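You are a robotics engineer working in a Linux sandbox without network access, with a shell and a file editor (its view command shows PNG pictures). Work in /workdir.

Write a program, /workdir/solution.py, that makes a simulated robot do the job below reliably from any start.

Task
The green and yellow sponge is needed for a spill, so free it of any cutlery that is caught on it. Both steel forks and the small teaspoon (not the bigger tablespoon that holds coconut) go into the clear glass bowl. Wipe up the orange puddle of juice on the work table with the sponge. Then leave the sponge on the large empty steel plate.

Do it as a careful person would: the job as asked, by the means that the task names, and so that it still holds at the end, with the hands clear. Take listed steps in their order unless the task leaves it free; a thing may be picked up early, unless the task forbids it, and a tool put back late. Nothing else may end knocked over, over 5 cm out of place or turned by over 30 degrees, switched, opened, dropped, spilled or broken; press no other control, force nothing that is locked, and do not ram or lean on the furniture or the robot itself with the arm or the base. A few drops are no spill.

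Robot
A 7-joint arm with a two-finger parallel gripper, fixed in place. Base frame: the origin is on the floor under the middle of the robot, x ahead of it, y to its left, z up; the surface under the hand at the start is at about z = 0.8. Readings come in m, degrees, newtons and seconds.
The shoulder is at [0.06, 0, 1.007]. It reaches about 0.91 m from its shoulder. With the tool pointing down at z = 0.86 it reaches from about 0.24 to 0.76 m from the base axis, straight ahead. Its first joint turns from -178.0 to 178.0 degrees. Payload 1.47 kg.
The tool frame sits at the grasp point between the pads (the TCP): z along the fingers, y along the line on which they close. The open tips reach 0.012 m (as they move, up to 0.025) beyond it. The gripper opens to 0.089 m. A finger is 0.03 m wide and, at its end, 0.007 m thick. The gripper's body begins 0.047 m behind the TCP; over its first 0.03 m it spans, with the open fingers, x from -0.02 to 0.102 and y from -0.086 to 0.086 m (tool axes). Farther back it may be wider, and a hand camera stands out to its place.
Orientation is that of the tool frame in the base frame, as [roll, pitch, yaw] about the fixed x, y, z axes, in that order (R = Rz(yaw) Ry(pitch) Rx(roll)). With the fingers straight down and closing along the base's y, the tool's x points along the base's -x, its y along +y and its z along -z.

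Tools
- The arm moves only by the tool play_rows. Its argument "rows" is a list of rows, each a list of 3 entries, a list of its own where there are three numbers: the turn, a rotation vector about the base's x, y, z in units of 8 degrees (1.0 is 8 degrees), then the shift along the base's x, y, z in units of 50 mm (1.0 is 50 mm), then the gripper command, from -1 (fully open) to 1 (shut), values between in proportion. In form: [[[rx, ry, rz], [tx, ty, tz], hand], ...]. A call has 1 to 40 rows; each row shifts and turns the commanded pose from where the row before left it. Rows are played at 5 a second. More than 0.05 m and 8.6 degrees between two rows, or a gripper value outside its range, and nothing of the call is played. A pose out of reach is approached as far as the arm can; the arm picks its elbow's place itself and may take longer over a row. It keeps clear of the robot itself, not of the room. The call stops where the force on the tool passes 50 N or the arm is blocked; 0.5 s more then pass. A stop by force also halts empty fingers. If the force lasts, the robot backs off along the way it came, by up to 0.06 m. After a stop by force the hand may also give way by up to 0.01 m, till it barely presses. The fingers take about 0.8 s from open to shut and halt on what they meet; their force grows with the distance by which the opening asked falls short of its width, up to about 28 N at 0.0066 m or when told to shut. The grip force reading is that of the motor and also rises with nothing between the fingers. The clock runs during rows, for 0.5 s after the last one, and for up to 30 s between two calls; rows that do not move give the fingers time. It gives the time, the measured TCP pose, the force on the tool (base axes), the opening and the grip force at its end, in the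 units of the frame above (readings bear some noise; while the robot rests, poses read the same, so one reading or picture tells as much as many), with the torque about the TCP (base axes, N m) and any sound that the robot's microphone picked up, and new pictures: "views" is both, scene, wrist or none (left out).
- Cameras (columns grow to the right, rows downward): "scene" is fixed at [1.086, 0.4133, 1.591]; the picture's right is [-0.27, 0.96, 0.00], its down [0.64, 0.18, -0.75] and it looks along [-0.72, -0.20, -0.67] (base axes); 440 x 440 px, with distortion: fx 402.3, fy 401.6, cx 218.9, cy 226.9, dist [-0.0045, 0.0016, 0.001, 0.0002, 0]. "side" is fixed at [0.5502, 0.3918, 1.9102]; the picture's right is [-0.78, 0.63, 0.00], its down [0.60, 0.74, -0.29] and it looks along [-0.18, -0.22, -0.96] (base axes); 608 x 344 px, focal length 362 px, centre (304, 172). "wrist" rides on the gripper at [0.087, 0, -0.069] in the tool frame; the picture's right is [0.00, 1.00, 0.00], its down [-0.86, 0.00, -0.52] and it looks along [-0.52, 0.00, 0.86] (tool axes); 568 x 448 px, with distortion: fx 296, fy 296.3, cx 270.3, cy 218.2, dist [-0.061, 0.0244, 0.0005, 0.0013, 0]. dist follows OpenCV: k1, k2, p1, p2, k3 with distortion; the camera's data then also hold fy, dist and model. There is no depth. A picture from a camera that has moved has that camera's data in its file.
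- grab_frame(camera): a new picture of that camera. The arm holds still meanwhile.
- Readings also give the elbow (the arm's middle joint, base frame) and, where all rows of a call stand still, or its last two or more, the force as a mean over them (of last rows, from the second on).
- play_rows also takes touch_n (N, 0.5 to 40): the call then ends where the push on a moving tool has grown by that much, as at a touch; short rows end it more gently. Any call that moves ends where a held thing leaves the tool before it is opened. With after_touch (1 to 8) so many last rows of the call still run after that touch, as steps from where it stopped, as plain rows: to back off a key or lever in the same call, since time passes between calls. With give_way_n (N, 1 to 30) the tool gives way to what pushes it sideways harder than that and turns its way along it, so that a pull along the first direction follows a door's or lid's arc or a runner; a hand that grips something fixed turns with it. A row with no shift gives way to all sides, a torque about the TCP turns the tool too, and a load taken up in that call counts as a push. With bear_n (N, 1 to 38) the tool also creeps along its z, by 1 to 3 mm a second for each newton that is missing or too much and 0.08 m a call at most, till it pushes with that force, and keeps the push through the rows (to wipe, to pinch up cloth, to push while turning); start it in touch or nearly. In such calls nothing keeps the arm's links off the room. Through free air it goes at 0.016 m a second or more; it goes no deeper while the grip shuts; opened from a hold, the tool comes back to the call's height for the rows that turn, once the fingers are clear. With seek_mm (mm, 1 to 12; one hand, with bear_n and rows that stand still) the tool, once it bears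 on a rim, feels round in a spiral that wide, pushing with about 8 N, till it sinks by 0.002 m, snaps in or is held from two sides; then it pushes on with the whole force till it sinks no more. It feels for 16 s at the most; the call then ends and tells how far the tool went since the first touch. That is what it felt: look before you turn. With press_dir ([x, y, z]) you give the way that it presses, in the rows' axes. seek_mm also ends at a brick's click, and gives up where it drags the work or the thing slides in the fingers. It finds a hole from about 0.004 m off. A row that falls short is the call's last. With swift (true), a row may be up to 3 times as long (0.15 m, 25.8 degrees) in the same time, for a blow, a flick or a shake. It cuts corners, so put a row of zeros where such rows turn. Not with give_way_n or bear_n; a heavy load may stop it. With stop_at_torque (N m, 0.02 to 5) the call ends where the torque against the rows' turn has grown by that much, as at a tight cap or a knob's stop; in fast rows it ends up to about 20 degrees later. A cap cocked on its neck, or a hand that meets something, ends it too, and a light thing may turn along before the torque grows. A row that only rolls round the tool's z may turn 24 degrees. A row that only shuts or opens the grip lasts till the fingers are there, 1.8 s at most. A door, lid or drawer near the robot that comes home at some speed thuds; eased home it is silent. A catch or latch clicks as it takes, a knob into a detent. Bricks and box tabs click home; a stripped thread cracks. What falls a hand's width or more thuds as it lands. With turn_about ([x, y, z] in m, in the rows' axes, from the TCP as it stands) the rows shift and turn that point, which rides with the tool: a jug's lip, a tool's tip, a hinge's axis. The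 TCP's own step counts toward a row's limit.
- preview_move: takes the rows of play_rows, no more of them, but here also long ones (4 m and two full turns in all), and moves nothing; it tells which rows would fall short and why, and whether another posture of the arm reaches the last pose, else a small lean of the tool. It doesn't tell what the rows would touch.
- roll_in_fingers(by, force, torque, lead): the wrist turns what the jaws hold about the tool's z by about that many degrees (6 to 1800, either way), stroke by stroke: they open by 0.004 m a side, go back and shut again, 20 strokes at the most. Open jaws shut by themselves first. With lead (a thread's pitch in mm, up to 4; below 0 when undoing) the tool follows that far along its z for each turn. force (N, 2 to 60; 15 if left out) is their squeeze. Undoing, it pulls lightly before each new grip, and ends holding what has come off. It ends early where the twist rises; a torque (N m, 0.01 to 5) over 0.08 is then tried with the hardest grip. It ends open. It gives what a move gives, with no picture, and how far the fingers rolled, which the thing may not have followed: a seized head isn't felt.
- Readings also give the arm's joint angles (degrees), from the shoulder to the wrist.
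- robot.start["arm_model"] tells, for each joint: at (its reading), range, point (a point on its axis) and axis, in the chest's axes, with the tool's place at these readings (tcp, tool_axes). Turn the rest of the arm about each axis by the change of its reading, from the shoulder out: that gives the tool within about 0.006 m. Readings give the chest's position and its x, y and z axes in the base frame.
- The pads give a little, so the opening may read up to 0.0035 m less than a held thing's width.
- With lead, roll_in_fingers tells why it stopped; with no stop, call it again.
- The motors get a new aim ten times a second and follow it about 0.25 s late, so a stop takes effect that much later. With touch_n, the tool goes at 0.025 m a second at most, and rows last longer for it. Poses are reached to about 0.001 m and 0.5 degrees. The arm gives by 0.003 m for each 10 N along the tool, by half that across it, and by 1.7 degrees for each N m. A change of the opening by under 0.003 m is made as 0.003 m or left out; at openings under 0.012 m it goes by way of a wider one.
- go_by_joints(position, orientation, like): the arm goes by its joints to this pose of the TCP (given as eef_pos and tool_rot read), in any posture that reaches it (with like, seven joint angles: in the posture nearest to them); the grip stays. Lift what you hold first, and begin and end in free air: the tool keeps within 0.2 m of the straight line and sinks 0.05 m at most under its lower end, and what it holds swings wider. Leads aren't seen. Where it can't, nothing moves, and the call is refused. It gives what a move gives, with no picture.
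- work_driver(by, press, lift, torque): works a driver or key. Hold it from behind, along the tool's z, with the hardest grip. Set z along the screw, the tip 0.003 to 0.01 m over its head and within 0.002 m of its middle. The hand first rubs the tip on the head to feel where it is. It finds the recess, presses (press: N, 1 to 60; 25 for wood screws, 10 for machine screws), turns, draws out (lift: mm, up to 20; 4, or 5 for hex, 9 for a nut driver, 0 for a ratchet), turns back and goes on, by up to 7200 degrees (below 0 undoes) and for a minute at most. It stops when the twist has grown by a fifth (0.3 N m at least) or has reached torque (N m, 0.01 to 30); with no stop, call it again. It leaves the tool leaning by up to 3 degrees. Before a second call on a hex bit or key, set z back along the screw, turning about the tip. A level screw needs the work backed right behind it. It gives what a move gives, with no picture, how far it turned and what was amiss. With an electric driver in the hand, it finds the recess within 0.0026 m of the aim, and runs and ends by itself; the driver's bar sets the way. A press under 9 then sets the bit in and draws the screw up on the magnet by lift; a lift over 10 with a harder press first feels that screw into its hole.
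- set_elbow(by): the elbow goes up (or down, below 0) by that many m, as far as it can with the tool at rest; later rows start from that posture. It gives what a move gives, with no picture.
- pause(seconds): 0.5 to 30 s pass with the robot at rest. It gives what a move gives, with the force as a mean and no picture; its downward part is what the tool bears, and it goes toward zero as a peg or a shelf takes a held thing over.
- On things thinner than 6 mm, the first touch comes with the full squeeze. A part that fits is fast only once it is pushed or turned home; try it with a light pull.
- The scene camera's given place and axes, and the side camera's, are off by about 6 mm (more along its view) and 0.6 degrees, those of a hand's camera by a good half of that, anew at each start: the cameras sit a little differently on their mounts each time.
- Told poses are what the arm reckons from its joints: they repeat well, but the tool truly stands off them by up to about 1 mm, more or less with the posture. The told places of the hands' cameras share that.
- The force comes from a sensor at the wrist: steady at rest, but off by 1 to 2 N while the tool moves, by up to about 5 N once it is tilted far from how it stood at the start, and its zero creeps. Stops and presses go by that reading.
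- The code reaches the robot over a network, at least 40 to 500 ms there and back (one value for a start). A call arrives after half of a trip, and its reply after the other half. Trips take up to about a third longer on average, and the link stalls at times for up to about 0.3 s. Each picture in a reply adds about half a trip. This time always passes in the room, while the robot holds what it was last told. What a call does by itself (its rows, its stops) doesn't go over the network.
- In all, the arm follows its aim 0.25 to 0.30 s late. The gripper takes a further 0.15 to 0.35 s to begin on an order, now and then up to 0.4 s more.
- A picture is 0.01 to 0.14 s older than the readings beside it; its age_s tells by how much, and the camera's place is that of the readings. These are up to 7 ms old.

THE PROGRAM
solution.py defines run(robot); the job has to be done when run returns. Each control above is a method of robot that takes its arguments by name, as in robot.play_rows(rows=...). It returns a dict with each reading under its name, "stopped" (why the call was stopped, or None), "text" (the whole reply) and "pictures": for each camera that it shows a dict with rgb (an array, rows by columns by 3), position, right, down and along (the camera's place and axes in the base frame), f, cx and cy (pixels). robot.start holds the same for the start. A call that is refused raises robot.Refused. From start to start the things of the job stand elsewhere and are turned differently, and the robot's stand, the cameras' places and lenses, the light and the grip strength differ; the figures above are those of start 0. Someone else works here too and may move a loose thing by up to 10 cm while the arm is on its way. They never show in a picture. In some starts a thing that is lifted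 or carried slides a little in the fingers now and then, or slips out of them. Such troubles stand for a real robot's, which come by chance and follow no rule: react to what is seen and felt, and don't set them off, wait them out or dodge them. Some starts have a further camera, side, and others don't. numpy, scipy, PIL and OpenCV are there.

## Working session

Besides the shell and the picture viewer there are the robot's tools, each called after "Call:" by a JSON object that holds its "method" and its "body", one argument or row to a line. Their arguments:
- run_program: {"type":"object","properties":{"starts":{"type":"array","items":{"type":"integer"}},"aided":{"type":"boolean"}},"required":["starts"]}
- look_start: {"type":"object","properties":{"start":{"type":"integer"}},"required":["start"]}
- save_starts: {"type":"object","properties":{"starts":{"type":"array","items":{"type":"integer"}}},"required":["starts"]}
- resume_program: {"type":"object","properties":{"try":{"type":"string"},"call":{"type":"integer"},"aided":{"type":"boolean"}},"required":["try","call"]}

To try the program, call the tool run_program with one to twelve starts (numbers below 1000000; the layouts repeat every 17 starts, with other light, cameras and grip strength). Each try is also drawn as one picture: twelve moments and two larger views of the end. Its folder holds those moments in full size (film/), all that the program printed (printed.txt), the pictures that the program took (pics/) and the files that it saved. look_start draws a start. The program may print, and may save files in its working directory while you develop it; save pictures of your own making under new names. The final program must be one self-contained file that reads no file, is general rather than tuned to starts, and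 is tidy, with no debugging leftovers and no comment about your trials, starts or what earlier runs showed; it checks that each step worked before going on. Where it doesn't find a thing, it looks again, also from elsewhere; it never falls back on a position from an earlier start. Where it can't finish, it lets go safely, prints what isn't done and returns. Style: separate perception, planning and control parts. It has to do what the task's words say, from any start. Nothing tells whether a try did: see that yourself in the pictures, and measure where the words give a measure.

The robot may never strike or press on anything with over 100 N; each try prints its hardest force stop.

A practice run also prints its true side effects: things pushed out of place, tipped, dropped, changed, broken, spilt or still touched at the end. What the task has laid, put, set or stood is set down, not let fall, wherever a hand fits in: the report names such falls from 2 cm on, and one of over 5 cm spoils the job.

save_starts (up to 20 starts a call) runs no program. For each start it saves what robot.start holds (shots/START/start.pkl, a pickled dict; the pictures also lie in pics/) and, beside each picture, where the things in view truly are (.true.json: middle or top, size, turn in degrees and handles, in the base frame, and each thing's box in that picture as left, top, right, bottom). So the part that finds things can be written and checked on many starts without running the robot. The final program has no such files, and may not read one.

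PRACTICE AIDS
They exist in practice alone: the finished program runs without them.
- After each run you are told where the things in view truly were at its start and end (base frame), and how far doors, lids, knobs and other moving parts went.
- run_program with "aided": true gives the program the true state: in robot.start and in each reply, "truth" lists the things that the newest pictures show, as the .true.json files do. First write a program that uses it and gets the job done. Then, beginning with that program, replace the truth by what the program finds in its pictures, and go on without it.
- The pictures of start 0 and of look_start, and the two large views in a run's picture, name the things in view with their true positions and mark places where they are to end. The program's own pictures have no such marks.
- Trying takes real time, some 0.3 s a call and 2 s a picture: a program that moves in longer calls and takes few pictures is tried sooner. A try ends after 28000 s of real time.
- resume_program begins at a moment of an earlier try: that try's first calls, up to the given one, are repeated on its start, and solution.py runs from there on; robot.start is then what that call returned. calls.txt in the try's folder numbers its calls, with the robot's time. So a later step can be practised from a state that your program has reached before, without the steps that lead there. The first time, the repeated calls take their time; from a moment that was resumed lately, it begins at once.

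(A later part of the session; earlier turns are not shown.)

```bash
cd /workdir && cmp solution.py dev/final_v4.py && echo same && cat dev/t73.py && python3 dev/t73.py 'runs/046_*'
```

```text
same
exec(open('/workdir/dev/lib.py').read())
ims=[]
for run in sorted(glob.glob(sys.argv[1])):
    ns=picnums(run); vs=[pic(run,n) for n in ns[-14:]]
    prs=[(a,b) for i,a in enumerate(vs) for b in vs[i+1:] if np.linalg.norm(a.place-b.place)<0.012 and (a.axes*b.axes).sum()>2.99 and abs(a.tool[0].place[2]-CRUISE_Z)<0.004]
    print(run,[(a.n,b.n) for a,b in prs])
    if prs:
        a,b=prs[0][0],prs[-1][1]
        ims+=[lab(a.rgb[:300,100:460]*1.2,run[-5:]),lab(b.rgb[:300,100:460]*1.2,'after')]
show(ims,6,1800)
runs/046_start61216 [(173, 201), (173, 202), (201, 202)]
runs/046_start70007 [(142, 170), (142, 171), (170, 171)]
runs/046_start70009 [(138, 167), (138, 168), (167, 168)]
runs/046_start70010 [(144, 174), (144, 175), (174, 175)]
runs/046_start70012 [(137, 167), (137, 168), (167, 168)]
runs/046_start70013 [(144, 174), (144, 175), (174, 175)]
runs/046_start70015 [(150, 178), (150, 179), (178, 179)]
runs/046_start70016 [(140, 170), (140, 171), (170, 171)]
runs/046_start70018 [(130, 160), (130, 161), (160, 161)]
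runs/046_start70020 [(130, 160), (130, 161), (160, 161)]
runs/046_start70022 [(135, 164), (135, 165), (164, 165)]
runs/046_start70039 [(138, 166), (138, 167), (166, 167)]
```

View /workdir/dev/g.png

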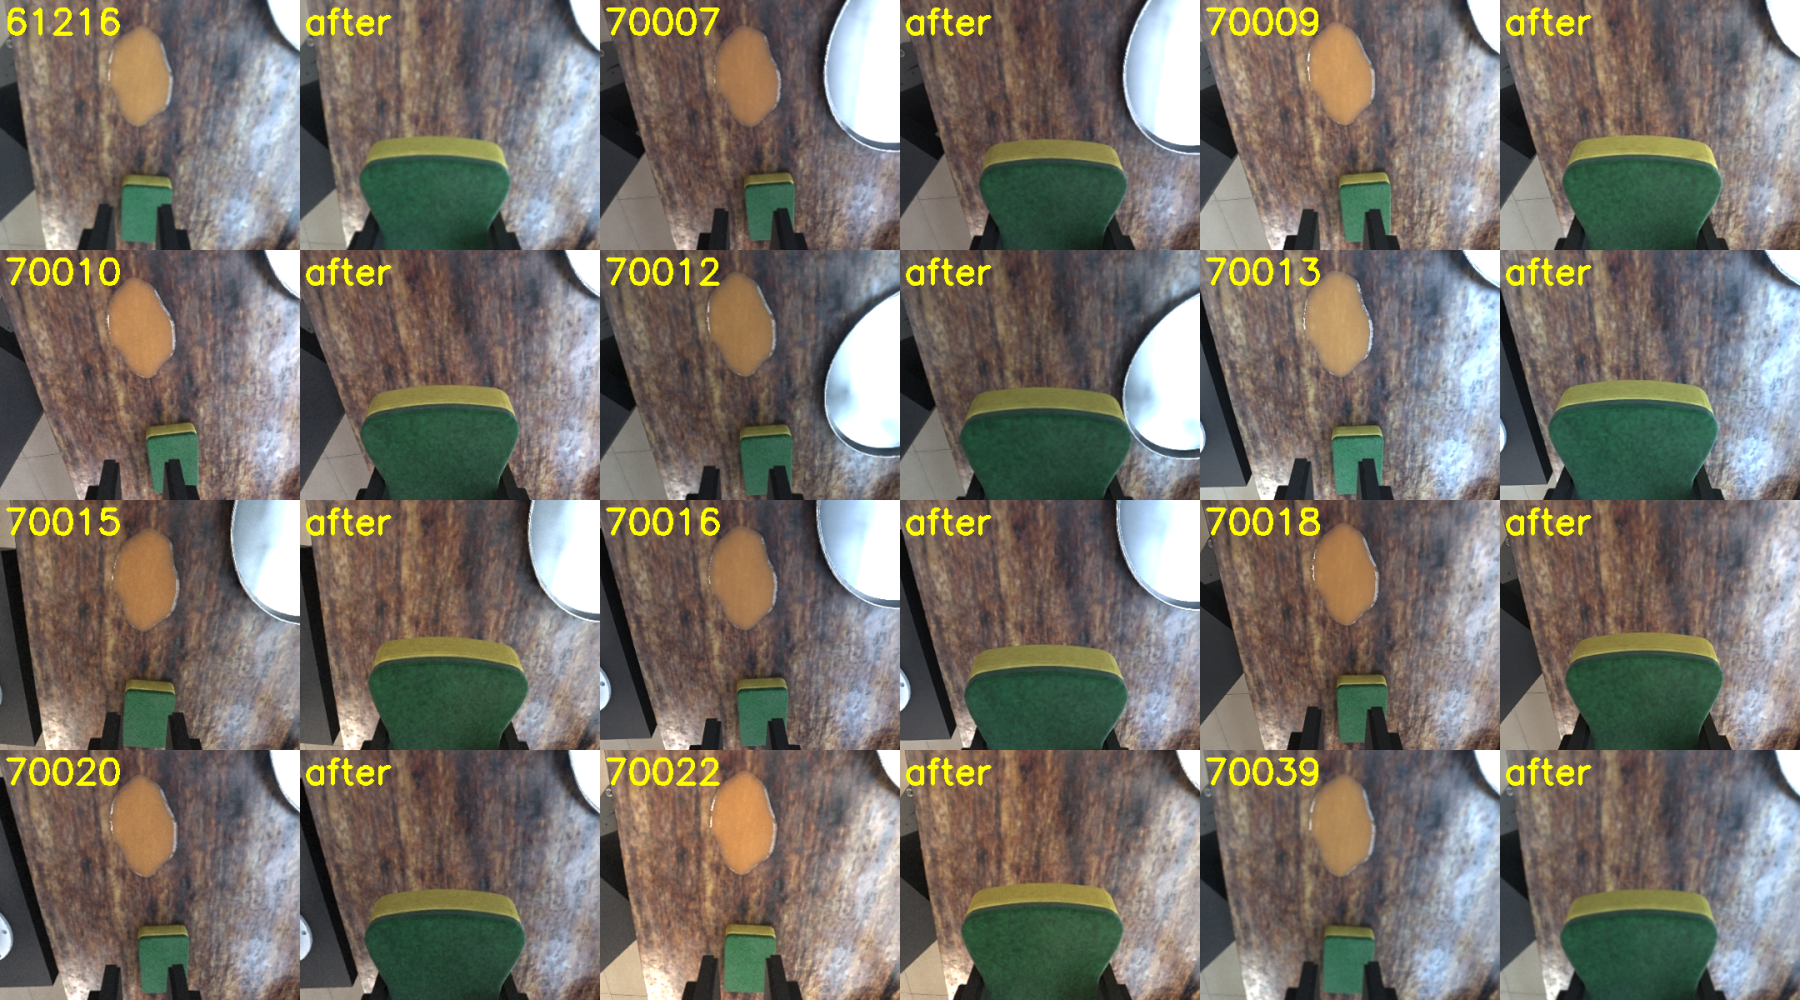

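```bash
cd /workdir && for s in 61216 70015 70010; do echo == $s; cat runs/046_start$s/printed.txt | head -40; done; cat dev/t74.py dev/t75.py
```

```text
== 61216
== 70015
== 70010
exec(open('/workdir/dev/lib.py').read())
ims=[]
for run in sys.argv[1:]:
    ns=picnums(run); ns=ns[9:-9]
    row=[lab(pic(run,n).rgb*1.2,'%s %d'%(run[-2:],n)) for n in ns]
    ims+=row+[np.zeros_like(row[0])]*(-len(row)%12)
show(ims,12,2000)
exec(open('/workdir/dev/lib.py').read())
run=sys.argv[1]; ns=picnums(run)[int(sys.argv[2]):]
show([lab(pic(run,n).rgb*1.2,'%d'%n) for n in ns],9,2000)
```

```bash
cd /workdir && for r in runs/046_*; do echo $r $(ls $r/pics/*wrist*.png | wc -l) $(wc -l < $r/calls.txt); done; python3 dev/t75.py runs/046_start61216 9
```

```text
runs/046_start61216 45 180
runs/046_start70007 40 155
runs/046_start70009 38 152
runs/046_start70010 40 156
runs/046_start70012 38 152
runs/046_start70013 38 155
runs/046_start70015 41 161
runs/046_start70016 38 153
runs/046_start70018 36 144
runs/046_start70020 36 145
runs/046_start70022 36 145
runs/046_start70039 38 150
```

View /workdir/dev/g.png

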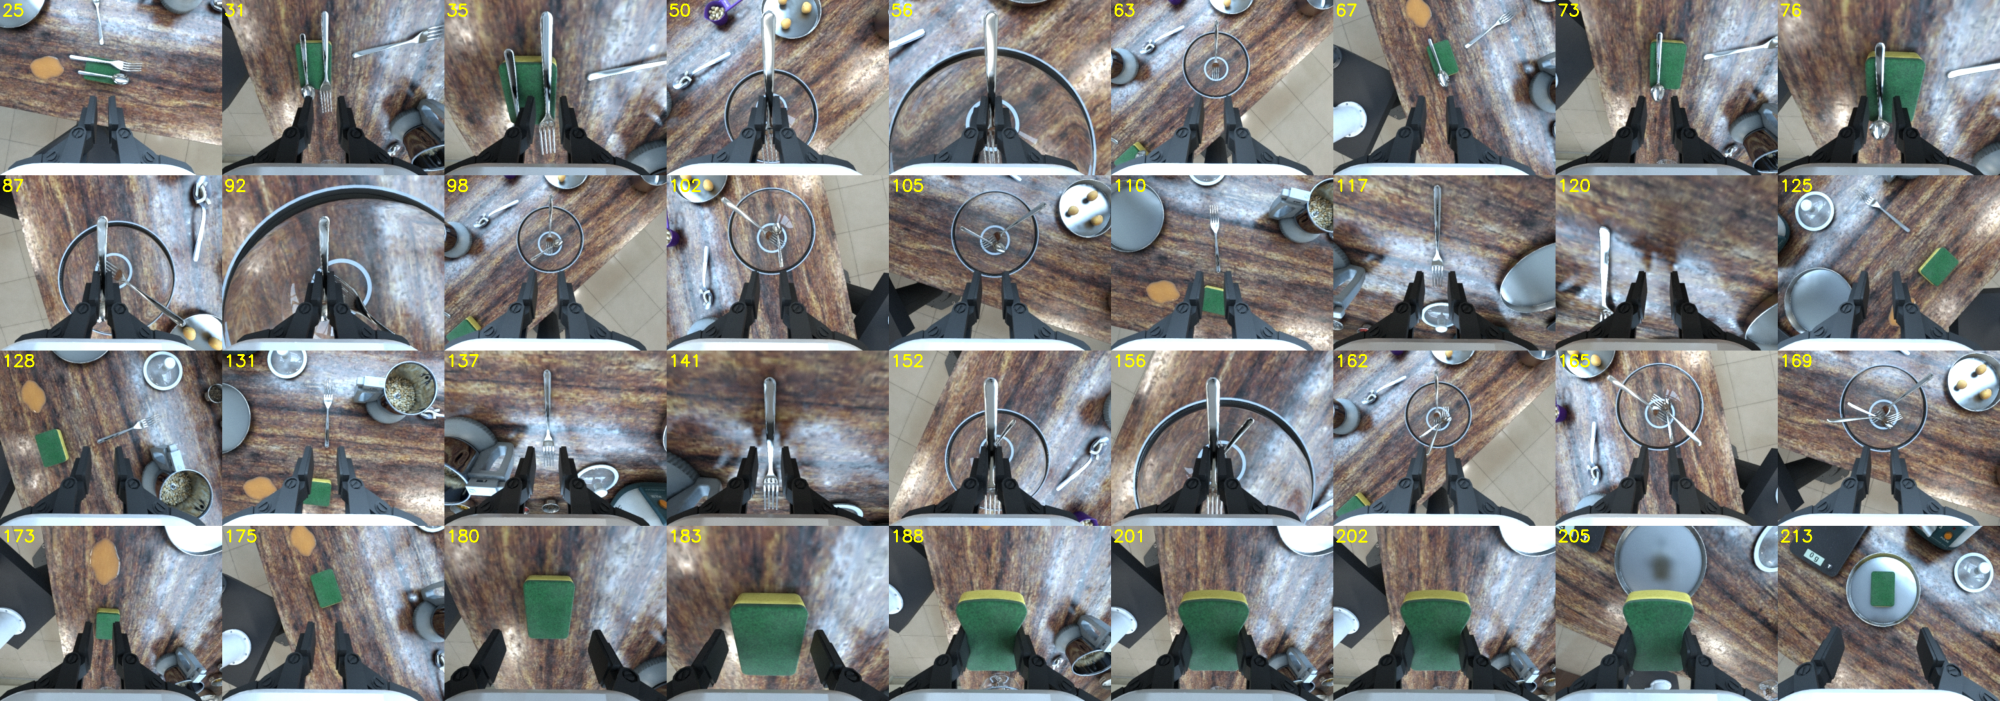

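```bash
cd /workdir && python3 dev/t74.py runs/046_start70015 runs/046_start70010 runs/046_start70007
```

```text
(no output)
```

View /workdir/dev/g.png

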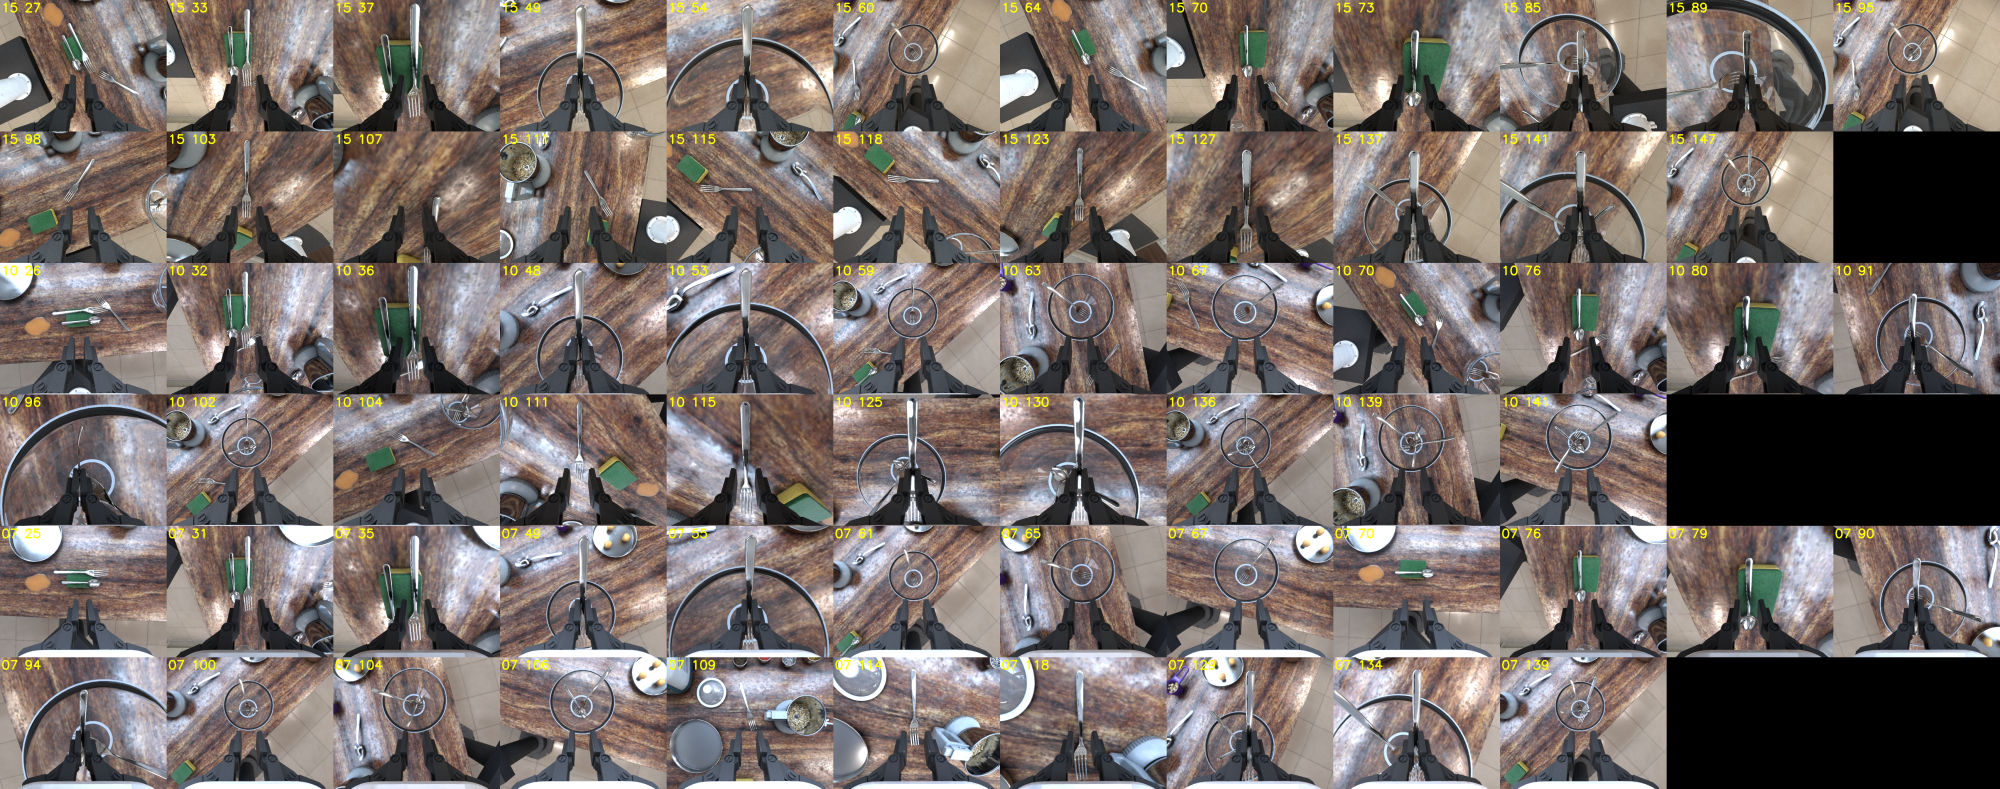

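Call:
{"method": "run_program", "body": {
  "starts": [70006,70008,70011,70014,70017,70019,70021,812345,523001,333337,901210,145678],
  "aided": false
}}

```text
start 70006: the program ran to its end; ended at 409 s after 167 calls; force stops 0; side effects: none; picture: runs/047_start70006/film.png
truly, at the start (base frame, m): fork middle [0.364, 0.262, 0.838], turned -45.0 degrees; glass mixing bowl middle [0.563, -0.045, 0.844], turned -107.0 degrees; teaspoon middle [0.34, 0.232, 0.838], turned -45.0 degrees; fork middle [0.403, 0.431, 0.811], turned -119.0 degrees; sponge middle [0.347, 0.247, 0.816]; draining plate middle [0.297, 0.58, 0.809], turned -45.0 degrees
truly, at the end (base frame, m): fork middle [0.589, -0.07, 0.858], turned 135.0 degrees; glass mixing bowl middle [0.561, -0.044, 0.844], turned -107.0 degrees; teaspoon middle [0.57, -0.025, 0.834], turned -137.0 degrees; fork middle [0.592, -0.028, 0.866], turned 176.0 degrees; sponge middle [0.301, 0.577, 0.82]; draining plate middle [0.297, 0.58, 0.809], turned -45.0 degrees; pulse button middle [0.43, 0.687, 0.874], slid to -0.0 (shut 0.0, open 0.004); speed dial middle [0.389, 0.721, 0.868], turned to 0.0 degrees (shut 0.0, open 135.0); kitchen scale tare button middle [0.114, 0.688, 0.819], slid to -0.0 (shut 0.0, open 0.002); grinder jar lid middle [0.53, 0.601, 0.823], turned -45.0 degrees; drive coupler middle [0.473, 0.785, 0.954], turned to -0.0 degrees (shut 0.0, open 360.0); lid latch middle [0.614, 0.381, 0.904], slid to 0.0 (shut 0.0, open 0.009); mixer grinder middle [0.472, 0.784, 0.876], turned -45.0 degrees; kitchen scale middle [0.131, 0.788, 0.809], turned -42.0 degrees
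truly, parts that move: kitchen scale tare button slides from 0 (shut) to 2 (open) mm: -0 at the start, -0 to -0 on the way, -0 at the end; pulse button slides from 0 (shut) to 4 (open) mm: -0 at the start, -0 to -0 on the way, -0 at the end; speed dial turns from 0 (shut) to 135 (open) degrees: 0 at the start, 0 to 0 on the way, 0 at the end; drive coupler turns from 0 (shut) to 360 (open) degrees: -0 at the start, -0 to -0 on the way, -0 at the end; lid latch slides from 0 (shut) to 9 (open) mm: 0 at the start, 0 to 0 on the way, 0 at the end; jar spindle turns from 0 (shut) to 360 (open) degrees: -0 at the start, -0 to -0 on the way, -0 at the end

start 70008: the program ran to its end; ended at 322 s after 145 calls; force stops 0; side effects: none; picture: runs/047_start70008/film.png
truly, at the start (base frame, m): fork middle [0.329, 0.297, 0.838], turned -45.0 degrees; glass mixing bowl middle [0.565, -0.033, 0.844], turned -179.0 degrees; teaspoon middle [0.304, 0.268, 0.838], turned -45.0 degrees; fork middle [0.245, 0.345, 0.811], turned 47.0 degrees; sponge middle [0.311, 0.283, 0.816]; draining plate middle [0.288, 0.583, 0.809], turned -46.0 degrees
truly, at the end (base frame, m): fork middle [0.593, -0.06, 0.858], turned 137.0 degrees; glass mixing bowl middle [0.565, -0.033, 0.844], turned -179.0 degrees; teaspoon middle [0.564, -0.008, 0.836], turned -120.0 degrees; fork middle [0.591, -0.014, 0.866], turned -163.0 degrees; sponge middle [0.287, 0.582, 0.82]; draining plate middle [0.288, 0.583, 0.809], turned -46.0 degrees; pulse button middle [0.395, 0.722, 0.874], slid to -0.0 (shut 0.0, open 0.004); speed dial middle [0.353, 0.757, 0.868], turned to 0.0 degrees (shut 0.0, open 135.0); grinder jar lid middle [0.495, 0.637, 0.823], turned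 -45.0 degrees; lid latch middle [0.578, 0.416, 0.904], slid to 0.0 (shut 0.0, open 0.009); kitchen scale tare button middle [0.078, 0.723, 0.819], slid to -0.0 (shut 0.0, open 0.002); drive coupler middle [0.438, 0.82, 0.954], turned to -0.0 degrees (shut 0.0, open 360.0); mixer grinder middle [0.437, 0.819, 0.876], turned -45.0 degrees; kitchen scale middle [0.095, 0.824, 0.809], turned -42.0 degrees; grinder jar middle [0.629, 0.364, 0.856], turned -45.0 degrees
truly, parts that move: lid latch slides from 0 (shut) to 9 (open) mm: 0 at the start, 0 to 0 on the way, 0 at the end; jar spindle turns from 0 (shut) to 360 (open) degrees: -0 at the start, -0 to -0 on the way, -0 at the end; pulse button slides from 0 (shut) to 4 (open) mm: -0 at the start, -0 to -0 on the way, -0 at the end; speed dial turns from 0 (shut) to 135 (open) degrees: 0 at the start, 0 to 0 on the way, 0 at the end; drive coupler turns from 0 (shut) to 360 (open) degrees: -0 at the start, -0 to -0 on the way, -0 at the end; kitchen scale tare button slides from 0 (shut) to 2 (open) mm: -0 at the start, -0 to -0 on the way, -0 at the end

start 70011: the program ran to its end; ended at 326 s after 145 calls; force stops 0; side effects: none; picture: runs/047_start70011/film.png
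truly, at the start (base frame, m): fork middle [0.4, 0.297, 0.838], turned -45.0 degrees; glass mixing bowl middle [0.673, 0.034, 0.844], turned -36.0 degrees; teaspoon middle [0.375, 0.268, 0.838], turned -45.0 degrees; fork middle [0.476, 0.343, 0.811], turned 158.0 degrees; sponge middle [0.382, 0.283, 0.816]; draining plate middle [0.3, 0.639, 0.809], turned -51.0 degrees; lid latch middle [0.649, 0.416, 0.904], slid to 0.0 (shut 0.0, open 0.009)
truly, at the end (base frame, m): fork middle [0.705, 0.012, 0.858], turned 144.0 degrees; glass mixing bowl middle [0.673, 0.034, 0.844], turned -36.0 degrees; teaspoon middle [0.68, 0.054, 0.834], turned -136.0 degrees; fork middle [0.656, 0.072, 0.865], turned -96.0 degrees; sponge middle [0.295, 0.635, 0.82]; draining plate middle [0.3, 0.639, 0.809], turned -51.0 degrees; kitchen scale tare button middle [0.149, 0.723, 0.819], slid to -0.0 (shut 0.0, open 0.002); pulse button middle [0.466, 0.722, 0.874], slid to -0.0 (shut 0.0, open 0.004); speed dial middle [0.424, 0.757, 0.868], turned to 0.0 degrees (shut 0.0, open 135.0); kitchen scale middle [0.166, 0.824, 0.809], turned -42.0 degrees; drive coupler middle [0.509, 0.82, 0.954], turned to -0.0 degrees (shut 0.0, open 360.0); grinder jar lid middle [0.565, 0.637, 0.823], turned -45.0 degrees; mixer grinder middle [0.508, 0.819, 0.876], turned -45.0 degrees; lid latch middle [0.649, 0.416, 0.904], slid to 0.0 (shut 0.0, open 0.009)
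truly, parts that move: lid latch slides from 0 (shut) to 9 (open) mm: 0 at the start, 0 to 0 on the way, 0 at the end; kitchen scale tare button slides from 0 (shut) to 2 (open) mm: -0 at the start, -0 to -0 on the way, -0 at the end; pulse button slides from 0 (shut) to 4 (open) mm: -0 at the start, -0 to -0 on the way, -0 at the end; speed dial turns from 0 (shut) to 135 (open) degrees: 0 at the start, 0 to 0 on the way, 0 at the end; drive coupler turns from 0 (shut) to 360 (open) degrees: -0 at the start, -0 to -0 on the way, -0 at the end; jar spindle turns from 0 (shut) to 360 (open) degrees: -0 at the start, -0 to -0 on the way, -0 at the end

start 70014: the program ran to its end; ended at 426 s after 174 calls; force stops 0; side effects: none; picture: runs/047_start70014/film.png
truly, at the start (base frame, m): fork middle [0.393, -0.023, 0.838], turned -90.0 degrees; glass mixing bowl middle [0.322, -0.306, 0.844], turned -19.0 degrees; teaspoon middle [0.355, -0.026, 0.838], turned -90.0 degrees; fork middle [0.696, -0.027, 0.811], turned 160.0 degrees; sponge middle [0.37, -0.02, 0.816]; draining plate middle [0.543, 0.276, 0.809], turned 164.0 degrees; lid latch middle [0.653, -0.115, 0.904], slid to 0.0 (shut 0.0, open 0.009); pulse button middle [0.74, 0.231, 0.874], slid to -0.0 (shut 0.0, open 0.004); speed dial middle [0.735, 0.285, 0.868], turned to 0.0 degrees (shut 0.0, open 135.0); grinder jar lid middle [0.75, 0.1, 0.823], turned -90.0 degrees
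truly, at the end (base frame, m): fork middle [0.349, -0.334, 0.859], turned 131.0 degrees; glass mixing bowl middle [0.322, -0.306, 0.844], turned -19.0 degrees; teaspoon middle [0.308, -0.282, 0.837], turned -98.0 degrees; fork middle [0.343, -0.278, 0.869], turned -170.0 degrees; sponge middle [0.543, 0.276, 0.82]; draining plate middle [0.543, 0.276, 0.809], turned 164.0 degrees; kitchen scale tare button middle [0.517, 0.455, 0.819], slid to -0.0 (shut 0.0, open 0.002); pulse button middle [0.74, 0.231, 0.874], slid to -0.0 (shut 0.0, open 0.004); speed dial middle [0.735, 0.285, 0.868], turned to 0.0 degrees (shut 0.0, open 135.0); grinder jar lid middle [0.75, 0.1, 0.823], turned -90.0 degrees; kitchen scale middle [0.6, 0.515, 0.809], turned -87.0 degrees; drive coupler middle [0.84, 0.27, 0.954], turned to -0.0 degrees (shut 0.0, open 360.0); mixer grinder middle [0.838, 0.27, 0.876], turned -90.0 degrees; lid latch middle [0.653, -0.115, 0.904], slid to 0.0 (shut 0.0, open 0.009)
truly, parts that move: lid latch slides from 0 (shut) to 9 (open) mm: 0 at the start, 0 to 0 on the way, 0 at the end; pulse button slides from 0 (shut) to 4 (open) mm: -0 at the start, -0 to -0 on the way, -0 at the end; speed dial turns from 0 (shut) to 135 (open) degrees: 0 at the start, 0 to 0 on the way, 0 at the end; kitchen scale tare button slides from 0 (shut) to 2 (open) mm: -0 at the start, -0 to -0 on the way, -0 at the end; drive coupler turns from 0 (shut) to 360 (open) degrees: -0 at the start, -0 to -0 on the way, -0 at the end; jar spindle turns from 0 (shut) to 360 (open) degrees: -0 at the start, -0 to -0 on the way, -0 at the end

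start 70017: the program ran to its end; ended at 323 s after 145 calls; force stops 0; side effects: none; picture: runs/047_start70017/film.png
truly, at the start (base frame, m): fork middle [0.329, 0.297, 0.838], turned -45.0 degrees; glass mixing bowl middle [0.621, 0.054, 0.844], turned 176.0 degrees; teaspoon middle [0.304, 0.268, 0.838], turned -45.0 degrees; fork middle [0.495, 0.447, 0.811], turned 30.0 degrees; sponge middle [0.311, 0.283, 0.816]; draining plate middle [0.201, 0.605, 0.809], turned -134.0 degrees; lid latch middle [0.578, 0.416, 0.904], slid to 0.0 (shut 0.0, open 0.009); grinder jar middle [0.629, 0.364, 0.856], turned -45.0 degrees; jar spindle middle [0.646, 0.348, 0.831], turned to -0.0 degrees (shut 0.0, open 360.0)
truly, at the end (base frame, m): fork middle [0.621, 0.093, 0.859], turned -93.0 degrees; glass mixing bowl middle [0.621, 0.054, 0.844], turned 176.0 degrees; teaspoon middle [0.629, 0.028, 0.837], turned 63.0 degrees; fork middle [0.597, 0.051, 0.867], turned -14.0 degrees; sponge middle [0.205, 0.604, 0.82]; draining plate middle [0.201, 0.605, 0.809], turned -134.0 degrees; kitchen scale tare button middle [0.078, 0.723, 0.819], slid to -0.0 (shut 0.0, open 0.002); pulse button middle [0.395, 0.722, 0.874], slid to -0.0 (shut 0.0, open 0.004); speed dial middle [0.353, 0.757, 0.868], turned to 0.0 degrees (shut 0.0, open 135.0); kitchen scale middle [0.095, 0.824, 0.809], turned -42.0 degrees; grinder jar lid middle [0.495, 0.637, 0.823], turned -45.0 degrees; lid latch middle [0.578, 0.416, 0.904], slid to 0.0 (shut 0.0, open 0.009); mixer grinder middle [0.437, 0.819, 0.876], turned -45.0 degrees
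truly, parts that move: lid latch slides from 0 (shut) to 9 (open) mm: 0 at the start, 0 to 0 on the way, 0 at the end; jar spindle turns from 0 (shut) to 360 (open) degrees: -0 at the start, -0 to -0 on the way, -0 at the end; speed dial turns from 0 (shut) to 135 (open) degrees: 0 at the start, 0 to 0 on the way, 0 at the end; kitchen scale tare button slides from 0 (shut) to 2 (open) mm: -0 at the start, -0 to -0 on the way, -0 at the end; pulse button slides from 0 (shut) to 4 (open) mm: -0 at the start, -0 to -0 on the way, -0 at the end

start 70019: the program ran to its end; ended at 352 s after 153 calls; force stops 0; side effects: none; picture: runs/047_start70019/film.png
truly, at the start (base frame, m): fork middle [0.329, 0.297, 0.838], turned -45.0 degrees; glass mixing bowl middle [0.452, 0.049, 0.844], turned 65.0 degrees; teaspoon middle [0.304, 0.268, 0.838], turned -45.0 degrees; fork middle [0.393, 0.413, 0.811], turned -48.0 degrees; sponge middle [0.311, 0.283, 0.816]; draining plate middle [0.25, 0.668, 0.809], turned 128.0 degrees; lid latch middle [0.578, 0.416, 0.904], slid to 0.0 (shut 0.0, open 0.009); grinder jar middle [0.629, 0.364, 0.856], turned -45.0 degrees; jar spindle middle [0.646, 0.348, 0.831], turned to -0.0 degrees (shut 0.0, open 360.0)
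truly, at the end (base frame, m): fork middle [0.49, 0.061, 0.859], turned -169.0 degrees; glass mixing bowl middle [0.452, 0.049, 0.844], turned 65.0 degrees; teaspoon middle [0.46, 0.066, 0.835], turned -101.0 degrees; fork middle [0.476, 0.022, 0.863], turned 150.0 degrees; sponge middle [0.249, 0.661, 0.82]; draining plate middle [0.25, 0.668, 0.809], turned 128.0 degrees; pulse button middle [0.395, 0.722, 0.874], slid to -0.0 (shut 0.0, open 0.004); speed dial middle [0.353, 0.757, 0.868], turned to 0.0 degrees (shut 0.0, open 135.0); kitchen scale tare button middle [0.078, 0.723, 0.819], slid to -0.0 (shut 0.0, open 0.002); drive coupler middle [0.438, 0.82, 0.954], turned to -0.0 degrees (shut 0.0, open 360.0); grinder jar lid middle [0.495, 0.637, 0.823], turned -45.0 degrees; kitchen scale middle [0.095, 0.824, 0.809], turned -42.0 degrees; mixer grinder middle [0.437, 0.819, 0.876], turned -45.0 degrees; lid latch middle [0.578, 0.416, 0.904], slid to 0.0 (shut 0.0, open 0.009)
truly, parts that move: lid latch slides from 0 (shut) to 9 (open) mm: 0 at the start, 0 to 0 on the way, 0 at the end; jar spindle turns from 0 (shut) to 360 (open) degrees: -0 at the start, -0 to -0 on the way, -0 at the end; pulse button slides from 0 (shut) to 4 (open) mm: -0 at the start, -0 to -0 on the way, -0 at the end; speed dial turns from 0 (shut) to 135 (open) degrees: 0 at the start, 0 to 0 on the way, 0 at the end; drive coupler turns from 0 (shut) to 360 (open) degrees: -0 at the start, -0 to -0 on the way, -0 at the end; kitchen scale tare button slides from 0 (shut) to 2 (open) mm: -0 at the start, -0 to -0 on the way, -0 at the end

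start 70021: the program ran to its end; ended at 333 s after 145 calls; force stops 0; side effects: none; picture: runs/047_start70021/film.png
truly, at the start (base frame, m): fork middle [0.329, 0.297, 0.838], turned -45.0 degrees; glass mixing bowl middle [0.509, 0.013, 0.844], turned 40.0 degrees; teaspoon middle [0.304, 0.268, 0.838], turned -45.0 degrees; fork middle [0.429, 0.33, 0.811], turned 111.0 degrees; sponge middle [0.311, 0.283, 0.816]; draining plate middle [0.246, 0.59, 0.809], turned -150.0 degrees; kitchen scale tare button middle [0.078, 0.723, 0.819], slid to -0.0 (shut 0.0, open 0.002); speed dial middle [0.353, 0.757, 0.868], turned to 0.0 degrees (shut 0.0, open 135.0); kitchen scale middle [0.095, 0.824, 0.809], turned -42.0 degrees
truly, at the end (base frame, m): fork middle [0.548, 0.015, 0.859], turned -179.0 degrees; glass mixing bowl middle [0.509, 0.013, 0.844], turned 40.0 degrees; teaspoon middle [0.488, 0.024, 0.836], turned -59.0 degrees; fork middle [0.506, 0.041, 0.864], turned -99.0 degrees; sponge middle [0.245, 0.59, 0.82]; draining plate middle [0.246, 0.59, 0.809], turned -150.0 degrees; pulse button middle [0.395, 0.722, 0.874], slid to -0.0 (shut 0.0, open 0.004); speed dial middle [0.353, 0.757, 0.868], turned to 0.0 degrees (shut 0.0, open 135.0); kitchen scale tare button middle [0.078, 0.723, 0.819], slid to -0.0 (shut 0.0, open 0.002); grinder jar lid middle [0.495, 0.637, 0.823], turned -45.0 degrees; lid latch middle [0.578, 0.416, 0.904], slid to 0.0 (shut 0.0, open 0.009); drive coupler middle [0.438, 0.82, 0.954], turned to -0.0 degrees (shut 0.0, open 360.0); kitchen scale middle [0.095, 0.824, 0.809], turned -42.0 degrees; mixer grinder middle [0.437, 0.819, 0.876], turned -45.0 degrees
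truly, parts that move: kitchen scale tare button slides from 0 (shut) to 2 (open) mm: -0 at the start, -0 to -0 on the way, -0 at the end; speed dial turns from 0 (shut) to 135 (open) degrees: 0 at the start, 0 to 0 on the way, 0 at the end; pulse button slides from 0 (shut) to 4 (open) mm: -0 at the start, -0 to -0 on the way, -0 at the end; drive coupler turns from 0 (shut) to 360 (open) degrees: -0 at the start, -0 to -0 on the way, -0 at the end; lid latch slides from 0 (shut) to 9 (open) mm: 0 at the start, 0 to 0 on the way, 0 at the end; jar spindle turns from 0 (shut) to 360 (open) degrees: -0 at the start, -0 to -0 on the way, -0 at the end

start 812345: the program ran to its end; ended at 411 s after 163 calls; force stops 0; side effects: none; picture: runs/047_start812345/film.png
truly, at the start (base frame, m): fork middle [0.364, 0.262, 0.838], turned -45.0 degrees; glass mixing bowl middle [0.563, -0.045, 0.844], turned -107.0 degrees; teaspoon middle [0.34, 0.232, 0.838], turned -45.0 degrees; fork middle [0.403, 0.431, 0.811], turned -119.0 degrees; sponge middle [0.347, 0.247, 0.816]; draining plate middle [0.297, 0.58, 0.809], turned -45.0 degrees
truly, at the end (base frame, m): fork middle [0.591, -0.071, 0.858], turned 134.0 degrees; glass mixing bowl middle [0.563, -0.045, 0.844], turned -107.0 degrees; teaspoon middle [0.574, -0.03, 0.835], turned -140.0 degrees; fork middle [0.595, -0.03, 0.865], turned 176.0 degrees; sponge middle [0.3, 0.579, 0.82]; draining plate middle [0.297, 0.58, 0.809], turned -45.0 degrees; pulse button middle [0.43, 0.687, 0.874], slid to -0.0 (shut 0.0, open 0.004); speed dial middle [0.389, 0.721, 0.868], turned to 0.0 degrees (shut 0.0, open 135.0); kitchen scale tare button middle [0.114, 0.688, 0.819], slid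 to -0.0 (shut 0.0, open 0.002); grinder jar lid middle [0.53, 0.601, 0.823], turned -45.0 degrees; lid latch middle [0.614, 0.381, 0.904], slid to 0.0 (shut 0.0, open 0.009); mixer grinder middle [0.472, 0.784, 0.876], turned -45.0 degrees; kitchen scale middle [0.131, 0.788, 0.809], turned -42.0 degrees
truly, parts that move: lid latch slides from 0 (shut) to 9 (open) mm: 0 at the start, 0 to 0 on the way, 0 at the end; jar spindle turns from 0 (shut) to 360 (open) degrees: -0 at the start, -0 to -0 on the way, -0 at the end; pulse button slides from 0 (shut) to 4 (open) mm: -0 at the start, -0 to -0 on the way, -0 at the end; speed dial turns from 0 (shut) to 135 (open) degrees: 0 at the start, 0 to 0 on the way, 0 at the end; kitchen scale tare button slides from 0 (shut) to 2 (open) mm: -0 at the start, -0 to -0 on the way, -0 at the end

start 523001: the program ran to its end; ended at 323 s after 145 calls; force stops 0; side effects: none; picture: runs/047_start523001/film.png
truly, at the start (base frame, m): fork middle [0.329, 0.297, 0.838], turned -45.0 degrees; glass mixing bowl middle [0.452, 0.049, 0.844], turned 65.0 degrees; teaspoon middle [0.304, 0.268, 0.838], turned -45.0 degrees; fork middle [0.393, 0.413, 0.811], turned -48.0 degrees; sponge middle [0.311, 0.283, 0.816]; draining plate middle [0.25, 0.668, 0.809], turned 128.0 degrees
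truly, at the end (base frame, m): fork middle [0.484, 0.027, 0.859], turned 147.0 degrees; glass mixing bowl middle [0.452, 0.049, 0.844], turned 65.0 degrees; teaspoon middle [0.432, 0.068, 0.837], turned -81.0 degrees; fork middle [0.428, 0.091, 0.862], turned -35.0 degrees; sponge middle [0.249, 0.666, 0.82]; draining plate middle [0.25, 0.668, 0.809], turned 128.0 degrees; pulse button middle [0.395, 0.722, 0.874], slid to -0.0 (shut 0.0, open 0.004); speed dial middle [0.353, 0.757, 0.868], turned to 0.0 degrees (shut 0.0, open 135.0); kitchen scale tare button middle [0.078, 0.723, 0.819], slid to -0.0 (shut 0.0, open 0.002); drive coupler middle [0.438, 0.82, 0.954], turned to -0.0 degrees (shut 0.0, open 360.0); grinder jar lid middle [0.495, 0.637, 0.823], turned -45.0 degrees; kitchen scale middle [0.095, 0.824, 0.809], turned -42.0 degrees; mixer grinder middle [0.437, 0.819, 0.876], turned -45.0 degrees; lid latch middle [0.578, 0.416, 0.904], slid to 0.0 (shut 0.0, open 0.009)
truly, parts that move: lid latch slides from 0 (shut) to 9 (open) mm: 0 at the start, 0 to 0 on the way, 0 at the end; jar spindle turns from 0 (shut) to 360 (open) degrees: -0 at the start, -0 to -0 on the way, -0 at the end; pulse button slides from 0 (shut) to 4 (open) mm: -0 at the start, -0 to -0 on the way, -0 at the end; speed dial turns from 0 (shut) to 135 (open) degrees: 0 at the start, 0 to 0 on the way, 0 at the end; drive coupler turns from 0 (shut) to 360 (open) degrees: -0 at the start, -0 to -0 on the way, -0 at the end; kitchen scale tare button slides from 0 (shut) to 2 (open) mm: -0 at the start, -0 to -0 on the way, -0 at the end

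start 333337: the program ran to its end; ended at 339 s after 148 calls; force stops 0; side effects: none; picture: runs/047_start333337/film.png
truly, at the start (base frame, m): fork middle [0.364, 0.333, 0.838], turned -45.0 degrees; glass mixing bowl middle [0.663, 0.007, 0.844], turned 34.0 degrees; teaspoon middle [0.34, 0.303, 0.838], turned -45.0 degrees; fork middle [0.592, 0.535, 0.811], turned -119.0 degrees; sponge middle [0.347, 0.318, 0.816]; draining plate middle [0.338, 0.564, 0.809], turned -126.0 degrees
truly, at the end (base frame, m): fork middle [0.702, 0.008, 0.859], turned -179.0 degrees; glass mixing bowl middle [0.663, 0.007, 0.844], turned 34.0 degrees; teaspoon middle [0.636, 0.016, 0.838], turned -58.0 degrees; fork middle [0.652, -0.023, 0.863], turned 84.0 degrees; sponge middle [0.335, 0.56, 0.82]; draining plate middle [0.338, 0.564, 0.809], turned -126.0 degrees; speed dial middle [0.389, 0.792, 0.868], turned to 0.0 degrees (shut 0.0, open 135.0); grinder jar lid middle [0.53, 0.672, 0.823], turned -45.0 degrees; kitchen scale tare button middle [0.114, 0.758, 0.819], slid to -0.0 (shut 0.0, open 0.002); drive coupler middle [0.473, 0.856, 0.954], turned to -0.0 degrees (shut 0.0, open 360.0); grinder jar middle [0.665, 0.399, 0.856], turned -45.0 degrees; mixer grinder middle [0.472, 0.855, 0.876], turned -45.0 degrees; jar spindle middle [0.681, 0.383, 0.831], turned to -0.0 degrees (shut 0.0, open 360.0)
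truly, parts that move: kitchen scale tare button slides from 0 (shut) to 2 (open) mm: -0 at the start, -0 to -0 on the way, -0 at the end; speed dial turns from 0 (shut) to 135 (open) degrees: 0 at the start, 0 to 0 on the way, 0 at the end; drive coupler turns from 0 (shut) to 360 (open) degrees: -0 at the start, -0 to -0 on the way, -0 at the end; pulse button slides from 0 (shut) to 4 (open) mm: -0 at the start, -0 to -0 on the way, -0 at the end; lid latch slides from 0 (shut) to 9 (open) mm: 0 at the start, 0 to 0 on the way, 0 at the end; jar spindle turns from 0 (shut) to 360 (open) degrees: -0 at the start, -0 to -0 on the way, -0 at the end

start 901210: the program ran to its end; ended at 410 s after 186 calls; force stops 0; side effects: none; picture: runs/047_start901210/film.png
truly, at the start (base frame, m): fork middle [0.364, 0.333, 0.838], turned -45.0 degrees; glass mixing bowl middle [0.651, 0.071, 0.844], turned -145.0 degrees; teaspoon middle [0.34, 0.303, 0.838], turned -45.0 degrees; fork middle [0.635, 0.288, 0.811], turned -47.0 degrees; sponge middle [0.347, 0.318, 0.816]; draining plate middle [0.404, 0.511, 0.809], turned -138.0 degrees; lid latch middle [0.614, 0.451, 0.904], slid to 0.0 (shut 0.0, open 0.009)
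truly, at the end (base frame, m): fork middle [0.684, 0.051, 0.858], turned 148.0 degrees; glass mixing bowl middle [0.651, 0.071, 0.844], turned -145.0 degrees; teaspoon middle [0.647, 0.092, 0.834], turned -107.0 degrees; fork middle [0.672, 0.093, 0.865], turned -154.0 degrees; sponge middle [0.403, 0.511, 0.82]; draining plate middle [0.404, 0.511, 0.809], turned -138.0 degrees; lid latch middle [0.614, 0.451, 0.904], slid to 0.0 (shut 0.0, open 0.009); pulse button middle [0.431, 0.757, 0.874], slid to -0.0 (shut 0.0, open 0.004); grinder jar lid middle [0.53, 0.672, 0.823], turned -45.0 degrees; grinder jar middle [0.665, 0.399, 0.856], turned -45.0 degrees; jar spindle middle [0.681, 0.383, 0.831], turned to -0.0 degrees (shut 0.0, open 360.0); speed dial middle [0.389, 0.792, 0.868], turned to 0.0 degrees (shut 0.0, open 135.0); drive coupler middle [0.474, 0.856, 0.954], turned to -0.0 degrees (shut 0.0, open 360.0)
truly, parts that move: lid latch slides from 0 (shut) to 9 (open) mm: 0 at the start, 0 to 0 on the way, 0 at the end; kitchen scale tare button slides from 0 (shut) to 2 (open) mm: -0 at the start, -0 to -0 on the way, -0 at the end; pulse button slides from 0 (shut) to 4 (open) mm: -0 at the start, -0 to -0 on the way, -0 at the end; speed dial turns from 0 (shut) to 135 (open) degrees: 0 at the start, 0 to 0 on the way, 0 at the end; drive coupler turns from 0 (shut) to 360 (open) degrees: -0 at the start, -0 to -0 on the way, -0 at the end; jar spindle turns from 0 (shut) to 360 (open) degrees: -0 at the start, -0 to -0 on the way, -0 at the end

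start 145678: the program ran to its end; ended at 378 s after 151 calls; force stops 0; side effects: none; picture: runs/047_start145678/film.png
truly, at the start (base frame, m): fork middle [0.4, 0.297, 0.838], turned -45.0 degrees; glass mixing bowl middle [0.673, 0.034, 0.844], turned -36.0 degrees; teaspoon middle [0.375, 0.268, 0.838], turned -45.0 degrees; fork middle [0.476, 0.343, 0.811], turned 158.0 degrees; sponge middle [0.382, 0.283, 0.816]; draining plate middle [0.3, 0.639, 0.809], turned -51.0 degrees; kitchen scale tare button middle [0.149, 0.723, 0.819], slid to -0.0 (shut 0.0, open 0.002); speed dial middle [0.424, 0.757, 0.868], turned to 0.0 degrees (shut 0.0, open 135.0)
truly, at the end (base frame, m): fork middle [0.705, 0.011, 0.858], turned 144.0 degrees; glass mixing bowl middle [0.673, 0.034, 0.844], turned -36.0 degrees; teaspoon middle [0.648, 0.05, 0.838], turned -76.0 degrees; fork middle [0.648, 0.01, 0.862], turned 61.0 degrees; sponge middle [0.297, 0.638, 0.82]; draining plate middle [0.3, 0.639, 0.809], turned -51.0 degrees; kitchen scale tare button middle [0.149, 0.723, 0.819], slid to -0.0 (shut 0.0, open 0.002); pulse button middle [0.466, 0.722, 0.874], slid to -0.0 (shut 0.0, open 0.004); speed dial middle [0.424, 0.757, 0.868], turned to 0.0 degrees (shut 0.0, open 135.0); kitchen scale middle [0.166, 0.824, 0.809], turned -42.0 degrees; drive coupler middle [0.509, 0.82, 0.954], turned to -0.0 degrees (shut 0.0, open 360.0); grinder jar lid middle [0.565, 0.637, 0.823], turned -45.0 degrees; mixer grinder middle [0.508, 0.819, 0.876], turned -45.0 degrees; lid latch middle [0.649, 0.416, 0.904], slid to 0.0 (shut 0.0, open 0.009)
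truly, parts that move: kitchen scale tare button slides from 0 (shut) to 2 (open) mm: -0 at the start, -0 to -0 on the way, -0 at the end; speed dial turns from 0 (shut) to 135 (open) degrees: 0 at the start, 0 to 0 on the way, 0 at the end; lid latch slides from 0 (shut) to 9 (open) mm: 0 at the start, 0 to 0 on the way, 0 at the end; drive coupler turns from 0 (shut) to 360 (open) degrees: -0 at the start, -0 to -0 on the way, -0 at the end; pulse button slides from 0 (shut) to 4 (open) mm: -0 at the start, -0 to -0 on the way, -0 at the end; jar spindle turns from 0 (shut) to 360 (open) degrees: -0 at the start, -0 to -0 on the way, -0 at the end
```

```bash
cd /workdir && for r in runs/047_*; do echo $r $(ls $r/pics/*wrist*.png | wc -l) $(wc -l < $r/calls.txt) "[$(cat $r/printed.txt)]"; done; python3 dev/t73.py 'runs/047_*'; cp dev/g.png dev/g_pairs.png; python3 dev/t74.py runs/047_start901210 runs/047_start70014; cp dev/g.png dev/g_a.png; python3 dev/t74.py runs/047_start70006 runs/047_start812345; cp dev/g.png dev/g_b.png
```

```text
runs/047_start145678 38 151 []
runs/047_start333337 38 148 []
runs/047_start523001 36 145 []
runs/047_start70006 43 167 []
runs/047_start70008 36 145 []
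runs/047_start70011 36 145 []
runs/047_start70014 41 174 []
runs/047_start70017 36 145 []
runs/047_start70019 38 153 []
runs/047_start70021 36 145 []
runs/047_start812345 41 163 []
runs/047_start901210 47 186 []
runs/047_start145678 [(138, 170), (138, 171), (170, 171)]
runs/047_start333337 [(135, 164), (135, 165), (164, 165)]
runs/047_start523001 [(131, 160), (131, 161), (160, 161)]
runs/047_start70006 [(156, 185), (156, 186), (185, 186)]
runs/047_start70008 [(132, 160), (132, 162), (160, 162)]
runs/047_start70011 [(130, 161), (130, 162), (161, 162)]
runs/047_start70014 [(165, 195), (165, 196), (195, 196)]
runs/047_start70017 [(131, 159), (131, 160), (159, 160)]
runs/047_start70019 [(140, 170), (140, 171), (170, 171)]
runs/047_start70021 [(134, 163), (134, 164), (163, 164)]
runs/047_start812345 [(151, 183), (151, 184), (183, 184)]
runs/047_start901210 [(171, 200), (171, 201), (200, 201)]
```

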